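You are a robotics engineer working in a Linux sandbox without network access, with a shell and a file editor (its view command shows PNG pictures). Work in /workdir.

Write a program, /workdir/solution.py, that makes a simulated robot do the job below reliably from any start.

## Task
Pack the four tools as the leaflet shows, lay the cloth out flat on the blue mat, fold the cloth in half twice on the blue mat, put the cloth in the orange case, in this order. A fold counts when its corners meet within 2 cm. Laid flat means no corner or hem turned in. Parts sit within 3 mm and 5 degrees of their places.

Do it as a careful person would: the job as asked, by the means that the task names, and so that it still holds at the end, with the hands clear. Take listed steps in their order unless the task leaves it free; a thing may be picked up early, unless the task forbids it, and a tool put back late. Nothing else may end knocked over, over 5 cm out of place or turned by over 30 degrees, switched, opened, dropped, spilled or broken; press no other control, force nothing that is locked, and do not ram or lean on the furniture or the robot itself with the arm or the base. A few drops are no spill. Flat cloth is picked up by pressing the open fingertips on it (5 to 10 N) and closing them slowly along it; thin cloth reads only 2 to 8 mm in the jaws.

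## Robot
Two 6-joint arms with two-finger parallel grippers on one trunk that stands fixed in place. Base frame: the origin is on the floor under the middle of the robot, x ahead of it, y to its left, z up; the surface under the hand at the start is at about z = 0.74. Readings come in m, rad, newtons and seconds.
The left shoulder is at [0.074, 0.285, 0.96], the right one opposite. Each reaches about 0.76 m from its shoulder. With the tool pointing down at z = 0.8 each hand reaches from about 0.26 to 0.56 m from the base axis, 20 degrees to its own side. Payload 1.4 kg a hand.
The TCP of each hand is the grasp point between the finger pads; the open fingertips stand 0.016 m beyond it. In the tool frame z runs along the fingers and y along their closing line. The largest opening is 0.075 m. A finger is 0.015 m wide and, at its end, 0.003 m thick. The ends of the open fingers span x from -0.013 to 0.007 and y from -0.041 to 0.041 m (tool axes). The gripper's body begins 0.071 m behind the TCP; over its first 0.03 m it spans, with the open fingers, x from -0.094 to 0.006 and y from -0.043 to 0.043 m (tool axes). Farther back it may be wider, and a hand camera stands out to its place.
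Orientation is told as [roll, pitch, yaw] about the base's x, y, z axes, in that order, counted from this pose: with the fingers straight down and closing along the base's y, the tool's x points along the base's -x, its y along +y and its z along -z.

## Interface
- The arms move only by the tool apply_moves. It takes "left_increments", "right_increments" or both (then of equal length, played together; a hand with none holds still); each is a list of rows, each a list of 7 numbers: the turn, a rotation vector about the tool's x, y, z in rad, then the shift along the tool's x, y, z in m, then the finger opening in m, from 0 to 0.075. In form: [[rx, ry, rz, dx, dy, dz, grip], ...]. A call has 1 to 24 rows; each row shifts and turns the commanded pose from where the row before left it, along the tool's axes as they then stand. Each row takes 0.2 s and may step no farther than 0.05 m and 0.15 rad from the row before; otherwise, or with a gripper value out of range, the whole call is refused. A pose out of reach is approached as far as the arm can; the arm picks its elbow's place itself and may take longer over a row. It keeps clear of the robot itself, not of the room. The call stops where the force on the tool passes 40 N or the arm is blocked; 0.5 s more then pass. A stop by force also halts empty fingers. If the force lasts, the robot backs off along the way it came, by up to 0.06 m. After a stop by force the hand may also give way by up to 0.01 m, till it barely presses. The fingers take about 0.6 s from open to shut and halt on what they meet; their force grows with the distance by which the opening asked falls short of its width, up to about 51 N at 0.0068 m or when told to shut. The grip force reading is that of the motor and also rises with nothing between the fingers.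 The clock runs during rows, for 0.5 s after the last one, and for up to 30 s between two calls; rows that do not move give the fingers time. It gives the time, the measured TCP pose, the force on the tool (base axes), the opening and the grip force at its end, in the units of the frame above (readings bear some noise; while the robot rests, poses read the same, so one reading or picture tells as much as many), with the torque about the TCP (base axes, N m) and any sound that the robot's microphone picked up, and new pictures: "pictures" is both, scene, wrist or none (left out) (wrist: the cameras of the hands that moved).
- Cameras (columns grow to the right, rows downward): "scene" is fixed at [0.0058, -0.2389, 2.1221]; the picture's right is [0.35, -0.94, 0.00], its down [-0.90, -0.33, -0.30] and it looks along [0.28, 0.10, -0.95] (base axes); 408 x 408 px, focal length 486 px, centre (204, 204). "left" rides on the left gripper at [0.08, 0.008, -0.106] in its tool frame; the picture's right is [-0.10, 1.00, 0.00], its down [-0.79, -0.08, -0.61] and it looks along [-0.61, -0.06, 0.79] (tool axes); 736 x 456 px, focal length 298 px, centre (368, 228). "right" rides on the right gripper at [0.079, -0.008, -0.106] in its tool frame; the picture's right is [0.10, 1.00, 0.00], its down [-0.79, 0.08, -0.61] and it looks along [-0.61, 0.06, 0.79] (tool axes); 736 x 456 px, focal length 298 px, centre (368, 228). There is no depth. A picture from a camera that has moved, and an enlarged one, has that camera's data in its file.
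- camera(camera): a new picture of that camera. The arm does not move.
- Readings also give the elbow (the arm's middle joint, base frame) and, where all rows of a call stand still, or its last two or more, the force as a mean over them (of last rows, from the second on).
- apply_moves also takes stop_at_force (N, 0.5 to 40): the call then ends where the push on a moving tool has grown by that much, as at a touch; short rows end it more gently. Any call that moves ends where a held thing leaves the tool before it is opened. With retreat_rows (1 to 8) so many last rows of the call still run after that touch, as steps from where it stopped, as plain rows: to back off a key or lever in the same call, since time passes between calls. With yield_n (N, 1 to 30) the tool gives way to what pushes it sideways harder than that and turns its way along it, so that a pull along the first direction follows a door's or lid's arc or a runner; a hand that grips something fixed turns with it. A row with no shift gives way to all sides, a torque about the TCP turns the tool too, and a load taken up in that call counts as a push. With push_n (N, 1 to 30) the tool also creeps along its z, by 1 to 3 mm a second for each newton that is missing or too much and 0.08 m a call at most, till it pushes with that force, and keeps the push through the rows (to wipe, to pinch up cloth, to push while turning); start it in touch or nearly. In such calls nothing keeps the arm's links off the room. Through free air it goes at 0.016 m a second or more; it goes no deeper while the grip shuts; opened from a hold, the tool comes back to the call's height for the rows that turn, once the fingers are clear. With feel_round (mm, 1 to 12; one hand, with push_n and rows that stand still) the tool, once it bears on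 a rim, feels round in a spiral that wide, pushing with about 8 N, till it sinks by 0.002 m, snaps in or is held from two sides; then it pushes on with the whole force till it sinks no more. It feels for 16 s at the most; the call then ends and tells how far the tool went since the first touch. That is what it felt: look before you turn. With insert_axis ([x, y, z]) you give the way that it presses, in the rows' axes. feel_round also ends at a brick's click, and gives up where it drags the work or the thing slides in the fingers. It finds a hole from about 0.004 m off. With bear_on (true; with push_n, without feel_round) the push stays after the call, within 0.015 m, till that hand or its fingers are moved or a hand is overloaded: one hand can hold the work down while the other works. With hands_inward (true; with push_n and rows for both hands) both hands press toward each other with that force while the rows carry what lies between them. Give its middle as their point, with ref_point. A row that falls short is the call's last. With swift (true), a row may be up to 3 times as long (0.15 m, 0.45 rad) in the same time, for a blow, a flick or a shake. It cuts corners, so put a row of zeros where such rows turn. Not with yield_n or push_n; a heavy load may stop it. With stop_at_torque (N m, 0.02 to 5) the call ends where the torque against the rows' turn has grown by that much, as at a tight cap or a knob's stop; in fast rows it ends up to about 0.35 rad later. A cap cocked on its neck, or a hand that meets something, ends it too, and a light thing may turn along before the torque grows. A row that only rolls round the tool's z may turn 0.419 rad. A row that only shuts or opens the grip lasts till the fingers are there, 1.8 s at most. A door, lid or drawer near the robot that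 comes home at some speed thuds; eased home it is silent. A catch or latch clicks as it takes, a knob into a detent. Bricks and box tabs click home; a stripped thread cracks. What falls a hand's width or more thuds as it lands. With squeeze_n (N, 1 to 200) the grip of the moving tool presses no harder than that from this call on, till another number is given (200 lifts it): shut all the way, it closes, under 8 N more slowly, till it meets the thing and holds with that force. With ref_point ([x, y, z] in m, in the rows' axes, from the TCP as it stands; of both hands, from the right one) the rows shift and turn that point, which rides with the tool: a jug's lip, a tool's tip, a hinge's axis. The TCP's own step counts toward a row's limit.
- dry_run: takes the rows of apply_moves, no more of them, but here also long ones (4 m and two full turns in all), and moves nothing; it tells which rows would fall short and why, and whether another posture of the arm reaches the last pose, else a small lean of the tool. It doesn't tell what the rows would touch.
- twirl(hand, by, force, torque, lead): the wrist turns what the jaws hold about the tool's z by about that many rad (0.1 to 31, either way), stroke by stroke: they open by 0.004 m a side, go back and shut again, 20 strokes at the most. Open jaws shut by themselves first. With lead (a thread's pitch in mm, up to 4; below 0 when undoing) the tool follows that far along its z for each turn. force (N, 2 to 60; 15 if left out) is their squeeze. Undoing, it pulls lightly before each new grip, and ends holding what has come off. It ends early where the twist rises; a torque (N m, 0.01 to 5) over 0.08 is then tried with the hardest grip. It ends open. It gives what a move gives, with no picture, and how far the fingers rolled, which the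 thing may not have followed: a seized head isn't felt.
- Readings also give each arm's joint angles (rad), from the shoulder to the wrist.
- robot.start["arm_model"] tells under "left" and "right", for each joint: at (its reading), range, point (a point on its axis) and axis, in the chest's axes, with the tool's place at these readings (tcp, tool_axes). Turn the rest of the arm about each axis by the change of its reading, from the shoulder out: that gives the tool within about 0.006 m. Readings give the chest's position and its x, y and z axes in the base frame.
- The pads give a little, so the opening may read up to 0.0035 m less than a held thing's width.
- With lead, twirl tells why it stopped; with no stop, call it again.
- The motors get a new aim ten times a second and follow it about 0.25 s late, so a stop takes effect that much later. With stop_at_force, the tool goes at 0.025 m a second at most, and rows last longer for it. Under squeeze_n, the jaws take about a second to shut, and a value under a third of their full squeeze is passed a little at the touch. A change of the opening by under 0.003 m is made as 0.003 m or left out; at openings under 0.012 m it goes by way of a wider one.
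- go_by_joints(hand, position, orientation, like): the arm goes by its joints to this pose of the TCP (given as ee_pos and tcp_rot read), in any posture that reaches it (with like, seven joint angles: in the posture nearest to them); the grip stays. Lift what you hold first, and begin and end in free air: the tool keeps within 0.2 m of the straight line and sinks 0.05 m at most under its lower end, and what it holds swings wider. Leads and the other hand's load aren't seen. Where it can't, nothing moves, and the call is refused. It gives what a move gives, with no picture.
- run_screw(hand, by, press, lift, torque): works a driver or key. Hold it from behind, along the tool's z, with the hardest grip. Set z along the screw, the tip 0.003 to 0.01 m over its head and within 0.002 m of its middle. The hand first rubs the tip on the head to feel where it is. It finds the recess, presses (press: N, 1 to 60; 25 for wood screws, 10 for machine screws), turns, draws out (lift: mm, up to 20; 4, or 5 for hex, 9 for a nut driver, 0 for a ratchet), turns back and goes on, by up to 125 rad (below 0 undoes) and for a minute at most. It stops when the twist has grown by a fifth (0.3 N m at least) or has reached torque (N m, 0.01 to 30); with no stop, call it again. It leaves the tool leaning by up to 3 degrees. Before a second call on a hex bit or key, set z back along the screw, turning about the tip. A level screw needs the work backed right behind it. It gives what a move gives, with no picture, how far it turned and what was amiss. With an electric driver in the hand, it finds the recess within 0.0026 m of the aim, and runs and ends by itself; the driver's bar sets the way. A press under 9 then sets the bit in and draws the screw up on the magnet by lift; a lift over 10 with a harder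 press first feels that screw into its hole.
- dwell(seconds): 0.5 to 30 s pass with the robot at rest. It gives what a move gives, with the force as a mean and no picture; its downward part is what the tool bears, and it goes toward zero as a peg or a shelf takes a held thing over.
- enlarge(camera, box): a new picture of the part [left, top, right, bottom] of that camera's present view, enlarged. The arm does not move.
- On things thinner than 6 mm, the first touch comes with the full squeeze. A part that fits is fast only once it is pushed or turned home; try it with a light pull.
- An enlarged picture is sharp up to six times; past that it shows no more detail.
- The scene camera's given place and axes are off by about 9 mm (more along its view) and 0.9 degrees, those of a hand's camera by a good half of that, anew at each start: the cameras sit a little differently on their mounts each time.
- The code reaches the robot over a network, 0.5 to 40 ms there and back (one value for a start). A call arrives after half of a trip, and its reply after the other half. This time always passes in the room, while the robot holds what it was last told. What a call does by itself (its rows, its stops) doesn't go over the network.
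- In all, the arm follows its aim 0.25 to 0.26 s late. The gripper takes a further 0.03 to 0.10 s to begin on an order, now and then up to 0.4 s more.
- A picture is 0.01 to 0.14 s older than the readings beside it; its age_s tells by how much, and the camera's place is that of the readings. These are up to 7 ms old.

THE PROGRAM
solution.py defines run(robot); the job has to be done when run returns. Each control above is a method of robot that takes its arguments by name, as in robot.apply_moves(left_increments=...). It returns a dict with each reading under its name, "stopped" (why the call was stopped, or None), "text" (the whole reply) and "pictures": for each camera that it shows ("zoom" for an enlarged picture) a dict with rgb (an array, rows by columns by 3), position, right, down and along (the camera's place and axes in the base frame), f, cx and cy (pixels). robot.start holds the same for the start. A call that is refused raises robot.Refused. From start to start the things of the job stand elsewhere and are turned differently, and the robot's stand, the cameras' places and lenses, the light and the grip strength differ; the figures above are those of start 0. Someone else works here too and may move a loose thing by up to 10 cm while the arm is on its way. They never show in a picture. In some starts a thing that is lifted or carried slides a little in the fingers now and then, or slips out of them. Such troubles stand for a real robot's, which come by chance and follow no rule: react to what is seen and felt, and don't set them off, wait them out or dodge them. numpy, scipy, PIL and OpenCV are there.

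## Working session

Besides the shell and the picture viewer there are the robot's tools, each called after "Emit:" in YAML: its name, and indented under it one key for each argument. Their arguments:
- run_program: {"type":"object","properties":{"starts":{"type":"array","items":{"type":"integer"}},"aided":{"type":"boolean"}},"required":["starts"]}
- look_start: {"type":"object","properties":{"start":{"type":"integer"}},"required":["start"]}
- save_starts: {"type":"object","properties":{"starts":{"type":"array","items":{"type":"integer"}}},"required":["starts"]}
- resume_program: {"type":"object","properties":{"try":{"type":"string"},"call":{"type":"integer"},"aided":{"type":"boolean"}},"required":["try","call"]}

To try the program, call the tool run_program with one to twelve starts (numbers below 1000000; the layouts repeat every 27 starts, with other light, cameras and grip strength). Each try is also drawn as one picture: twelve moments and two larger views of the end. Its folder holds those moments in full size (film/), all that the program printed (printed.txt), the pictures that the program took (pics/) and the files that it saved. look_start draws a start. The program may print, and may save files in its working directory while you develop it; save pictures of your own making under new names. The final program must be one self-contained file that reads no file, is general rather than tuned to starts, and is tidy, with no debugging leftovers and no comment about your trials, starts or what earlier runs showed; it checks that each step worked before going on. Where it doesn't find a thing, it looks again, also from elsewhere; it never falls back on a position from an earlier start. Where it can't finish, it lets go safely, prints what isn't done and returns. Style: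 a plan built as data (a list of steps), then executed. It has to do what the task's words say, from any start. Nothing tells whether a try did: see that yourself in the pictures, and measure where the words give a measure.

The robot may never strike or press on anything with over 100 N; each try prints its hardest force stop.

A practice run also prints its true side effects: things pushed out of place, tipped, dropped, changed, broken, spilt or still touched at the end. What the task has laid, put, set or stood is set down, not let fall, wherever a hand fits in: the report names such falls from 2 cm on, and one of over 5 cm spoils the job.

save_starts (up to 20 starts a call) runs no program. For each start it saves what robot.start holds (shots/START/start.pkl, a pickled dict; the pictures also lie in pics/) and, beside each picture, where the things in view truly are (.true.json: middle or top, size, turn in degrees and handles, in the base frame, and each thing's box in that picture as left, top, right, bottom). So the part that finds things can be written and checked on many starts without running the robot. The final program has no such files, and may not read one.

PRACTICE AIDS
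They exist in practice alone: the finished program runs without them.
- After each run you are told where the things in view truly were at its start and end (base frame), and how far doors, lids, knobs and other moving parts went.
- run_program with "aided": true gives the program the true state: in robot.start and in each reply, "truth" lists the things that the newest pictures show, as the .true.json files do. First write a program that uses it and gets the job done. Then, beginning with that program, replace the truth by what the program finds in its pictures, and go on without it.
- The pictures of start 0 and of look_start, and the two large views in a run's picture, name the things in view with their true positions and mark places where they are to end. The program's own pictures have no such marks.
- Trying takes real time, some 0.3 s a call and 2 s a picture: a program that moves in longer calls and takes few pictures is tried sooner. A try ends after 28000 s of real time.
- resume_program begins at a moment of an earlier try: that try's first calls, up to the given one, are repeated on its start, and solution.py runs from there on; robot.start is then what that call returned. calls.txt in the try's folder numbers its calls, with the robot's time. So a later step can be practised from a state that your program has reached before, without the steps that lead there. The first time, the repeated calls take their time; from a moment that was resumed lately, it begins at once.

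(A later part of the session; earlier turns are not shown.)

```bash
cd /workdir/dev; ls; wc -l src/*.py; cat src/52_bench.py
```

```text
an1.py
an2.py
an3.py
build.py
e1.py
e10.py
e11.py
e12.py
e13.py
e14.py
e15.py
e16.py
e17.py
e18.py
e19.py
e2.py
e20.py
e21.py
e22.py
e23.py
e24.py
e3.py
e3b.py
e4.py
e4b.py
e5.py
e6.py
e7.py
e8.py
e9.py
ed.py
kin0.py
lib0.py
lib1.py
m1.png
m2.png
mock.py
mont.py
poses.pkl
q.py
q1.py
q10.py
q11.py
q12.py
q13.py
q2.py
q3.py
q4.py
q5.py
q6.py
q7.py
q8.py
q9.py
sol.py
src
src_025
src_038
src_042
src_045
src_old
t1.py
t2.py
t3.py
t4.py
t5.py
t6.py
t7.py
t8.py
t9.py
tools.py
views.py
x0.py
    79 src/05_dbg.py
   190 src/10_geometry.py
    85 src/15_shapes.py
   237 src/20_vision.py
   129 src/30_arm.py
   327 src/40_rig.py
   194 src/50_things.py
   124 src/52_bench.py
   232 src/55_packing.py
   142 src/60_sheet.py
   443 src/70_cloth.py
   171 src/75_fold.py
  2353 total
# ------------------------------------------------------ getting to know the bench

# Places (x, y to the hand's side, z) and attitudes (heading, tilt, spin) from which the mat shows an arm's errors.
CALIBRATION = [(0.41, 0.04, 0.90, 0.27, 0.50, -0.08), (0.35, 0.15, 0.90, 1.16, 0.52, 0.67), (0.36, 0.34, 0.89, -0.09, -0.21, 0.60),
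               (0.30, 0.19, 0.95, 1.44, -0.10, 0.42), (0.50, 0.26, 0.95, 0.73, 0.24, 0.95), (0.39, 0.30, 0.90, 1.43, 0.63, -0.62)]


def anchor(rig):
    """Shift the frame, which hangs on the mat's rough pose, so that the shoulders lie where the robot has them."""
    left, right = (arm.model[BASE_SHIFT] for arm in rig.arms.values())
    shift, yaw = -at(left + right, 0.0) / 2, (left - right)[0] / norm(shoulder("left") - shoulder("right"))
    middle = (shoulder("left") + shoulder("right")) / 2
    move = middle + shift - rot_z(yaw) @ middle, rot_z(yaw)
    rig.mat = np.r_[chained(move, standing(rig.mat, 0.0))[0][:2], rig.mat[2] + yaw]
    for arm in rig.arms.values():
        arm.sightings = [(q, travel, *chained(move, (p, R)), *evidence) for q, travel, p, R, *evidence in arm.sightings]
        arm.refit()
    DBG.log("anchor", np.round(shift, 3), round(yaw, 3), np.round(rig.mat, 4))  #dbg


def fence(rig):
    """Keep the arms out of the walls and of the parts of the table that have not been looked at."""
    def block(middle, half, top, **options):
        return Block((*place(rig.mat, middle), rig.mat[2]), half, top, **options)

    rig.blocks = {"walls": [block((0, -1.112), (1.5, 0.5), 3.0), block((0.99, 0), (0.5, 1.5), 3.0)],
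                  "far left": [block((0, 0.62), (0.12, 0.1), 0.77), block((0, 0.9), (0.2, 0.16), 0.86)],
                  "holder": [block((0.16, -0.305), (0.016, 0.03), 0.758)],
                  LEAFLET.name: [block((0.32, 0), (0.1, 0.33), LEAFLET_TOP, lean=0.55)],
                  "unseen": [block((0.2, -0.45), (0.25, 0.24), 0.85)]}


def calibrate(rig):
    """Find the mat, and learn from views of it where the hands and their cameras truly are."""
    views = [View(picture) for picture in rig.robot.start["pictures"].values()]
    for hand in (*SIDE, None):
        rig.mat = find_mat(views)
        if rig.mat is not None:
            break
        if hand is None:
            raise Trouble("the mat is nowhere to be seen")
        rig.park(hand)
        views += [rig.look(hand), View(rig.robot.camera(camera="scene")["pictures"]["scene"])]
    fence(rig)
    x, y, _ = rig.mat
    for hand in SIDE:
        rig.look(hand)
    for hand, side in SIDE.items():
        rig.park(OTHER[hand])
        for ahead, aside, z, heading, tilt, spin in CALIBRATION:
            p = [ahead + 0.5 * (x - 0.41), 0.8 * y + side * aside, z]
            rig.travel({hand: (p, aim(-side * heading, tilt, 0, -side * spin), None)}, rest=1)
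            rig.look(hand)
        if len(rig.arms[hand].sightings) < 4:
            raise Trouble("the %s hand's camera does not see the mat well" % hand)
    anchor(rig)
    fence(rig)


def view_of(rig, view, shape, level=0.0, pose=None):
    """A view without what the known tools in front of a thing hide of it."""
    away = norm((pose or rig.poses[shape.name])[0][:2] - view.p[:2])
    front = [tool for tool in TOOLS if tool.name in rig.poses and tool is not shape
             and norm(rig.poses[tool.name][0][:2] - view.p[:2]) < away]
    return view.behind([carried(solid, *rig.poses[tool.name]) for tool in front for solid in tool.solids], level)


def search(rig, shapes, areas, least=2):
    """Look at parts of the table (middle, half size, height) till all the shapes are found. Gives poses and views."""
    views, poses, spots = [], {}, np.zeros((0, 2))
    rig.set_grip("right", 0.0)
    for middle, half, height in areas:
        sights = at(middle, TABLE_Z) + box(*[np.linspace(-h, h, 4) for h in half], (0, height))
        views.append(rig.survey("right", sights[sights[:, 0] > 0.19], (0.3, 0.55), upright=0.5, lowest=0.92,
                                away_from=[view.p for view in views[-3:]]))
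        grid = middle + box(*[np.arange(-h - 0.08, h + 0.08, 0.005) for h in half], (0,))[:, :2]
        spots = np.unique(np.vstack([spots, np.round(grid / 0.005) * 0.005]), axis=0)
        if len(views) >= least:
            poses.update({shape.name: shape.find(views, spots) for shape in shapes if poses.get(shape.name) is None})
            if all(pose is not None for pose in poses.values()):
                return poses, views
    raise Trouble("not to be seen: " + ", ".join(name for name, pose in poses.items() if pose is None))


def note_tool(rig, tool, pose):
    rig.poses[tool.name], rig.blocks[tool.name] = pose, tool.blocks(pose)


def note_case(rig, pose):
    rig.poses[CASE.name] = pose
    where = (*pose[0][:2], bearing(pose[1][:, 0]))
    rig.blocks[CASE.name] = [Block((*place(where, middle), where[2]), half, top) for middle, half, top in CASE_WALLS]
    for tool in TOOLS:
        if tool.name in rig.packed:
            note_tool(rig, tool, chained(pose, tool.pocket))


def find_leaflet(rig):
    p, R = search(rig, [LEAFLET], 5 * [(rig.mat[:2] + [0.33, 0.0], (0.09, 0.2), 0.15)])[0][LEAFLET.name]
    rig.blocks[LEAFLET.name] = [Block((*p[:2], bearing(R[:, 0])), LEAFLET_HALF, LEAFLET_TOP, radius=0.006, lean=LEAFLET_LEAN)]


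def find_case(rig):
    poses, views = search(rig, [CASE], 5 * [(rig.mat[:2] + [-0.04, -0.34], (0.15, 0.13), 0.04)])
    note_case(rig, poses[CASE.name])
    return views


def find_tools(rig):
    """Find the tools that are not yet packed, looking also where the next one was last, and on the mat."""
    tools = [tool for tool in TOOLS if tool.name not in rig.packed]
    bench, mat = (rig.mat[:2] + [0.16, -0.36], (0.28, 0.27), 0.08), (rig.mat[:2] + [0.05, -0.05], (0.2, 0.2), 0.08)
    last = [(rig.poses[tools[0].name][0][:2], (0.12, 0.12), 0.08)] * 2 if tools[0].name in rig.poses else []
    poses, views = search(rig, tools, last + 5 * [bench] + 2 * [mat], len(last) + 3)
    rig.poses.update(poses)
    for tool in tools:
        clear, (p, R) = [view_of(rig, view, tool) for view in views], poses[tool.name]
        fits = ([tool.fit(clear, standing(p, yaw), STANDING, 4.0) for yaw in tool.yaws] if is_upright((p, R))
                else [tool.fit(clear, (p, R), LYING, 4.0)])
        note_tool(rig, tool, max(fits, key=lambda pose: tool.match(clear, pose).sum()))
        DBG.log("refit", tool.name, np.round(tool.match(clear, rig.poses[tool.name]), 2), DBG.off(tool.name, rig.poses[tool.name]))  #dbg
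    rig.blocks.pop("unseen", None)
```

```bash
cd /workdir/dev; cat src/55_packing.py; cat e23.py x0.py
```

```text
# --------------------------------------------------------- packing the tools

APPROACH, CLEARANCE = 0.075, 0.009
CLOSE_UP = np.diag([0.006, 0.006, 0.002, 0.006, 0.006, 0.1])
# Ways to grip a tool: the fingers' tilt from its axis, and how far short of it the TCP stays.
TILTS, SHORTS = box(np.radians(np.arange(-60, 71, 5)), (0.0, 0.007, 0.013), (0,)).T[:2]


def crampedness(rig, tool, hand_poses, opening, rises):
    """How much the right hand lacks room at each of many poses, on the way there and at some rises above them."""
    arm, (p, R) = rig.arms["right"], hand_poses
    steps = np.array([p - back * R[..., 2] for back in (APPROACH, APPROACH / 2)] + [p + rise * UP for rise in rises])
    postures = arm.joints_for(steps, R)
    tips = box((-0.007, 0.007), (-opening / 2, opening / 2), (TIP,))
    low = np.minimum(carried(HAND_CORNERS, p, R)[..., 2].min(-1) - 0.008, carried(tips, p, R)[..., 2].min(-1))
    lack, possible = np.full(p.shape[:-1], 9.0), (joint_room(postures).min(0) > 0) & (low > TABLE_Z)
    if possible.any():
        lack[possible] = rig.lack({"right": postures[:, possible]}, opening, [tool.name], 0.016, 0.07).max(0)
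    return 4 * lack ** 2 + 0.1 * wrap(bearing(-R[..., 0]) - bearing(p - shoulder("right"))) ** 2


def plan_seating(rig, tool, grips, seat, width):
    """For each grip, a pose of the hand in the tool's frame: the best axes for the tool at its seat, and their cost."""
    axes = seat[1] @ rot_z(np.arange(0, 2 * np.pi, np.pi / 12 if tool.round else np.pi))
    costs = crampedness(rig, tool, chained((seat[0], axes[:, None]), grips), width + 0.014, (0.0, 0.04))
    return axes[costs.argmin(0)], costs.min(0)


def plan_grip(rig, tool, pose, seat):
    """A grip that has room both at a pose of the tool and at a seat: its cost, the grip, and the width held."""
    choices = []
    for heading in np.arange(0, 2 * np.pi, np.pi / 12 if tool.round else np.pi / 2):
        width, axes = tool.widths[int(abs(np.cos(heading)) > 0.5)], aim(heading, TILTS)
        grips = tool.height * UP - SHORTS[:, None] * axes[..., 2], axes
        if not (tool.round and choices):
            seating = plan_seating(rig, tool, grips, seat, width)[1]
        costs = (crampedness(rig, tool, chained(pose, grips), min(width + 2 * CLEARANCE, OPEN), (0.0, 0.045))
                 + seating + 0.5 * TILTS ** 2 + 120 * SHORTS + 10 * width + 20 * abs(pose[1][2] @ axes[0, :, 1]))
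        choices.append((costs.min(), tuple(part[costs.argmin()] for part in grips), width))
    return min(choices, key=lambda choice: choice[0])


def stands_on_mat(rig, tool):
    """Poses on the mat at which a tool can be set down for a while."""
    return [standing(rig.mat[:2] + spot, yaw, MAT_Z) for spot in ((0.0, -0.09), (0.1, -0.09)) for yaw in tool.yaws]


def plan_move(rig, tool):
    """A grip, its width, and a stand on the mat if the tool needs another grip to get into its pocket."""
    pose, pocket = rig.poses[tool.name], chained(rig.poses[CASE.name], tool.pocket)
    plans = [(*plan_grip(rig, tool, pose, pocket), None)] if is_upright(pose) else []
    for stand in stands_on_mat(rig, tool) if not plans or plans[0][0] > 2.0 else ():
        cost, grip, width = plan_grip(rig, tool, pose, stand)
        plans.append((cost + 0.5 * plan_grip(rig, tool, stand, pocket)[0] + 0.2, grip, width, stand))
    cost, grip, width, stand = min(plans, key=lambda plan: plan[0])
    DBG.log("grip", tool.name, round(cost, 2), np.round(np.degrees(attitude(pose[1] @ grip[1])[:2])), width, stand is not None, round(norm(grip[0] - tool.height * UP), 3))  #dbg
    if cost > 16:
        raise Trouble("there is no room to grip the %s" % tool.name)
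    return grip, width, stand


class Hold:
    """The right hand's hold on a tool: the width held, and the tool's pose in the hand's frame."""

    def __init__(self, rig, tool, width, pose):
        self.rig, self.arm, self.tool, self.width = rig, rig.arms["right"], tool, width
        self.note(pose)

    def note(self, pose):
        self.rig.poses[self.tool.name], self.inside = pose, chained(inverted(self.arm.pose), pose)
        self.arm.load = carried(self.tool.points, *self.inside)

    @property
    def pose(self):
        return chained(self.arm.pose, self.inside)

    def feel(self):
        self.note(self.pose)
        if not self.arm.holding:
            raise Trouble("the %s slipped out of the fingers" % self.tool.name)

    def check(self):
        """Make sure that the tool is still held, and see whether it has slid down between the fingers."""
        self.feel()
        views, (p, R) = [view_of(self.rig, self.rig.look("right", learn=False), self.tool)], self.pose
        slides = np.arange(0, 0.04, 0.002)
        scores = [self.tool.match(views, (p - slide * UP, R))[0] for slide in slides]
        DBG.log("held", round(scores[0], 2), round(max(scores), 2), slides[np.argmax(scores)], self.arm.opening, DBG.off(self.tool.name, self.pose), DBG.rel(self.tool.name))  #dbg
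        if max(scores) > scores[0] + 0.1:
            self.note((p - slides[np.argmax(scores)] * UP, R))
        DBG.shape(views[0], self.tool, self.pose)  #dbg

    def hand_for(self, pose, height):
        """The hand's pose that has the tool at some height over a pose."""
        return chained((pose[0] + height * UP, pose[1]), inverted(self.inside))

    def bring(self, seats, height):
        """Carry the tool to some height over the one of some seats at which the hand has most room. Gives its pose there."""
        grip = [part[None] for part in inverted(self.inside)]
        plans = [(seat[0], *plan_seating(self.rig, self.tool, grip, seat, self.width)) for seat in seats]
        p, (R,), _ = min(plans, key=lambda plan: plan[2][0])
        self.rig.travel({"right": (*self.hand_for((p, R), height), None)}, rest=1)
        self.check()
        return p, R

    def release(self, floor):
        """Lower the tool till it stands on a floor, open the hand and draw it back along its fingers."""
        for count in range(3):
            height = self.pose[0][2] - floor
            self.rig.nudge("right", -(max(height, 0) + 0.004) * UP, rows=4)
            DBG.log("sunk", round(self.pose[0][2] - floor, 4), DBG.rel(self.tool.name))  #dbg
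            if self.pose[0][2] - floor < 0.0025 or (count and self.pose[0][2] - floor > height - 0.002):
                break
        note_tool(self.rig, self.tool, standing(self.pose[0], bearing(self.pose[1][:, 0])))
        self.arm.load = None
        self.rig.set_grip("right", min(self.width + 0.014, OPEN), rest=1)
        self.rig.nudge("right", -APPROACH * self.arm.reading[1][:, 2], rows=5)


def take_tool(rig, tool, grip, width):
    """Close in on a tool by sight, grip it and lift it."""
    def close_in(p, R):
        lag = arm.true_pose(inverse("right", *arm.command))[0] - arm.pose[0]
        rig.go("right", p + lag, R, step=0.015, rest=1)

    arm, opening = rig.arms["right"], min(width + 2 * CLEARANCE, OPEN)
    p, R = chained(rig.poses[tool.name], grip)
    rig.travel({"right": (p - APPROACH * R[:, 2], R, opening)}, rest=1)
    for back in (APPROACH / 2, 0.0):
        views = [view_of(rig, rig.look("right", learn=False), tool)]
        pose = tool.fit(views, rig.poses[tool.name], CLOSE_UP)
        DBG.log("seen", np.round(tool.match(views, pose), 2), DBG.off(tool.name, pose))  #dbg
        DBG.shape(views[0], tool, pose)  #dbg
        if tool.match(views, pose)[0] < 0.5 or norm(pose[0] - rig.poses[tool.name][0]) > 0.015:
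            raise Trouble("the %s has been moved" % tool.name)
        note_tool(rig, tool, pose)
        p, R = chained(pose, grip)
        close_in(p - back * R[:, 2], R)
        rig.settle({"right": (p - back * R[:, 2], R)}, 0.002, 3)
    rig.set_grip("right", 0.0, rest=1)
    DBG.log("gripped", arm.opening, np.round((arm.pose[0] - p) * 1000, 1))  #dbg
    if not -0.005 < arm.opening - width < 0.004:
        rig.set_grip("right", opening, rest=1)
        rig.nudge("right", -APPROACH * arm.reading[1][:, 2], rows=5)
        raise Trouble("the %s is not between the fingers" % tool.name)
    middle, turn = pose[0] + tool.height * pose[1][:, 2], exp_rot(np.cross(R[:, 1], arm.pose[1][:, 1]))
    middle += R[:, 1] * ((arm.pose[0] - middle) @ R[:, 1])
    hold = Hold(rig, tool, width, (middle - tool.height * turn @ pose[1][:, 2], turn @ pose[1]))
    del rig.blocks[tool.name]
    rig.go("right", p + 0.05 * UP, R, step=0.02, rest=1)
    return hold


def stand_tool(rig, hold, stands):
    """Set a held tool down on the mat."""
    stand = hold.bring(stands, 0.04)
    rig.go("right", *hold.hand_for(stand, 0.016), step=0.015)
    rig.settle({"right": hold.hand_for(stand, 0.008)}, 0.002, 3)
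    hold.feel()
    hold.release(MAT_Z)


def seat_tool(rig, hold):
    """Bring a held tool over its pocket and lower it to the case's floor; if it lands on the foam, try beside that."""
    depth = FOAM_Z - FLOOR_Z
    seat = hold.bring([chained(rig.poses[CASE.name], hold.tool.pocket)], depth + 0.03)
    for miss in 0.0035 * np.array([[0, 0], [1, 0], [-1, 0], [0, 1], [0, -1]]):
        p, R = hold.hand_for(seat, depth + 0.005)
        rig.settle({"right": (p + place((0, 0, attitude(R)[0]), at(miss, 0.0)), R)}, 0.0007, 7)
        DBG.log("over", DBG.off(hold.tool.name, hold.pose), DBG.rel(hold.tool.name)); rig.look("right", learn=False)  #dbg
        for push in (0.016, 0.008):
            hold.feel()
            rig.nudge("right", -push * UP, rows=4)
            DBG.log("dipped", round(hold.pose[0][2] - seat[0][2], 4), DBG.rel(hold.tool.name))  #dbg
            if hold.pose[0][2] - seat[0][2] < depth - 0.0055:
                return hold.release(seat[0][2])
        rig.nudge("right", 0.03 * UP, rows=3)
        hold.check()
    raise Trouble("the %s does not go into its pocket" % hold.tool.name)


def is_packed(rig, tool, views):
    """Whether some view shows a tool down in its pocket."""
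    seat = chained(rig.poses[CASE.name], tool.pocket)
    for view in views:
        view = view_of(rig, view, tool, FOAM_Z, seat)
        p, R = pose = tool.fit([view], seat, np.diag([0.0015, 0.0015, 0.004, 0.02, 0.02, 0.02]))
        DBG.log("packed", np.round(tool.match([view], pose), 2), np.round((p - seat[0]) * 1000, 1), np.round(np.degrees(log_rot(R @ seat[1].T)), 1), DBG.rel(tool.name))  #dbg
        DBG.shape(view, tool, pose)  #dbg
        if tool.match([view], pose)[0] > 0.6 and norm(p - seat[0]) < 0.01 and norm(log_rot(R @ seat[1].T)) < 0.1:
            rig.packed.append(tool.name)
            note_tool(rig, tool, seat)
            return True
    return False


def move_tool(rig, tool):
    """Take a tool to its pocket, by way of the mat if it needs another grip. After a mishap, set it down there."""
    for _ in range(3):
        grip, width, stand = plan_move(rig, tool)
        hold = take_tool(rig, tool, grip, width)
        try:
            hold.check()
            if stand is None:
                return seat_tool(rig, hold)
            stand_tool(rig, hold, [stand])
        except Trouble as trouble:
            DBG.log("TROUBLE", trouble, where(trouble)); print("T", trouble)  #dbg
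            hold.feel()
            stand_tool(rig, hold, stands_on_mat(rig, tool))
            raise


def pack_tool(rig, tool):
    """Set a tool into its pocket; whenever that fails, look afresh at the case and the tools."""
    for attempt in range(6):
        try:
            if attempt:
                if is_packed(rig, tool, find_case(rig)):
                    return
                find_tools(rig)
            move_tool(rig, tool)
            if is_packed(rig, tool, [rig.look("right", learn=False)]):
                return
        except Trouble as trouble:
            DBG.log("TROUBLE", trouble, where(trouble)); print("T", trouble)  #dbg
            if rig.arms["right"].load is not None and rig.arms["right"].holding:
                raise
            rig.arms["right"].load = None
    raise Trouble("the %s could not be packed" % tool.name)


def run(robot):
    rig=Rig(robot)
    if cached(rig,robot):
        fence(rig);rig.park('left')
    else: calibrate(rig);DBG.dump('calib',dict(arms={h:vars(a) for h,a in rig.arms.items()},rig=dict(mat=rig.mat),truth=DBG.truth,scene=dict(position=DBG.scene['position'])))
    find_leaflet(rig);find_case(rig);find_tools(rig)
    for t in TOOLS: pack_tool(rig,t)
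    print('done')
import glob as _glob
def cached(rig,robot):
    for f in sorted(_glob.glob('/workdir/runs/*/calib*.pkl'))[::-1]+_glob.glob('/workdir/runs/011_start*/state0028.pkl'):
        st=_thaw(_pickle.load(open(f,'rb')))
        if np.allclose(st['scene']['position'],robot.start['pictures']['scene']['position']):
            for h,a in rig.arms.items():
                for k in('model','spread','sightings'): setattr(a,k,st['arms'][h][k])
            rig.mat=st['rig']['mat'];DBG.truth.update({**st['truth'],**DBG.truth});return True
def find_state(robot):
    best=None
    for f in sorted(_glob.glob('/workdir/runs/*/state*.pkl'))[::-1][:600]:
        st=_pickle.load(open(f,'rb'))
        d=sum(norm(st['arms'][h]['reading'][0]-robot.start[h+'_ee_pos']) for h in SIDE)+abs(st.get('t',robot.start['time_s'])-robot.start['time_s'])*0.002
        if d<0.003 and (best is None or d<best[0]): best=d,f
    print(best[1][-32:]);return DBG.resume(robot,best[1])
def resync(rig):
    for h,a in rig.arms.items():
        p,R=a.reading;r=rig.robot.go_by_joints(hand=h,position=[float(x) for x in p],orientation=[float(x) for x in Rotation.from_matrix(R@DOWN).as_euler('xyz')]);a.command=(p,R);a.read(r)
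def blocks(rig):
    _blocks(rig);rig.blocks={k:b if type(b) is list else [b] for k,b in rig.blocks.items()}
def _blocks(rig):
    rig.blocks.pop('case',None);T=DBG.truth;l=T['case leaflet'];rig.blocks['leaflet']=Block([*l['centre'][:2],np.radians(l['yaw']+90)],(0.0965,0.21),1.005,lean=0.4)
    c=np.array(T['service case']['centre'][:2])
    for k,(d,h) in enumerate((((0,.104),(.143,.002)),((0,-.104),(.143,.002)),((-.141,0),(.002,.106)),((.104,0),(.039,.106)))): rig.blocks['case%d'%k]=Block([*(c+d),0],h,0.776)
    rig.blocks['packed']=Block([c[0]+0.102,c[1],0],(0.026,0.095),0.85)
    rig.blocks['tray']=Block([rig.mat[0]+0.02,rig.mat[1]+0.585,0],(0.085,0.065),0.77)
    rig.blocks.pop('tools',None)
    for n,r,t in(('screen spray',0.018,0.847),('module puller',0.03,0.805),('dusting brush',0.021,0.83),('pocket torch',0.014,0.825)):
        if n in T: rig.blocks[n]=Block([*T[n]['centre'][:2],0],(0,0),t,radius=r)
VIEWS=[[0.41, 0.04, 0.9, 0.27, 0.5, -0.08],[0.35, 0.15, 0.9, 1.16, 0.52, 0.67],[0.36, 0.34, 0.89, -0.09, -0.21, 0.6],[0.3, 0.19, 0.95, 1.44, -0.1, 0.42],[0.5, 0.26, 0.95, 0.73, 0.24, 0.95],[0.39, 0.3, 0.9, 1.43, 0.63, -0.62]]
def park0(rig,h): rig.park(h)
def calibrate0(rig,robot,hands=('right','left')):
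    rig.mat=m=find_mat([View(robot.start['pictures'][c]) for c in('scene','left','right')])
    if DBG.truth: rig.mat=m=np.r_[DBG.truth['blue mat']['top'][:2],0]
    for h in SIDE: rig.look(h)
    park0(rig,'left')
    for h in hands:
        s=SIDE[h]
        for c in VIEWS:
            rig.travel({h:([c[0]+0.5*(m[0]-0.41),m[1]*0.8+s*c[1],c[2]],aim(-s*c[3],c[4],0,-s*c[5]),None)},rest=1)
            rig.look(h)
        if h!=hands[-1]: park0(rig,h)
    DBG.dump('calib',dict(arms={h:vars(a) for h,a in rig.arms.items()},rig=dict(mat=rig.mat),truth=DBG.truth,scene=dict(position=DBG.scene['position'])))
```

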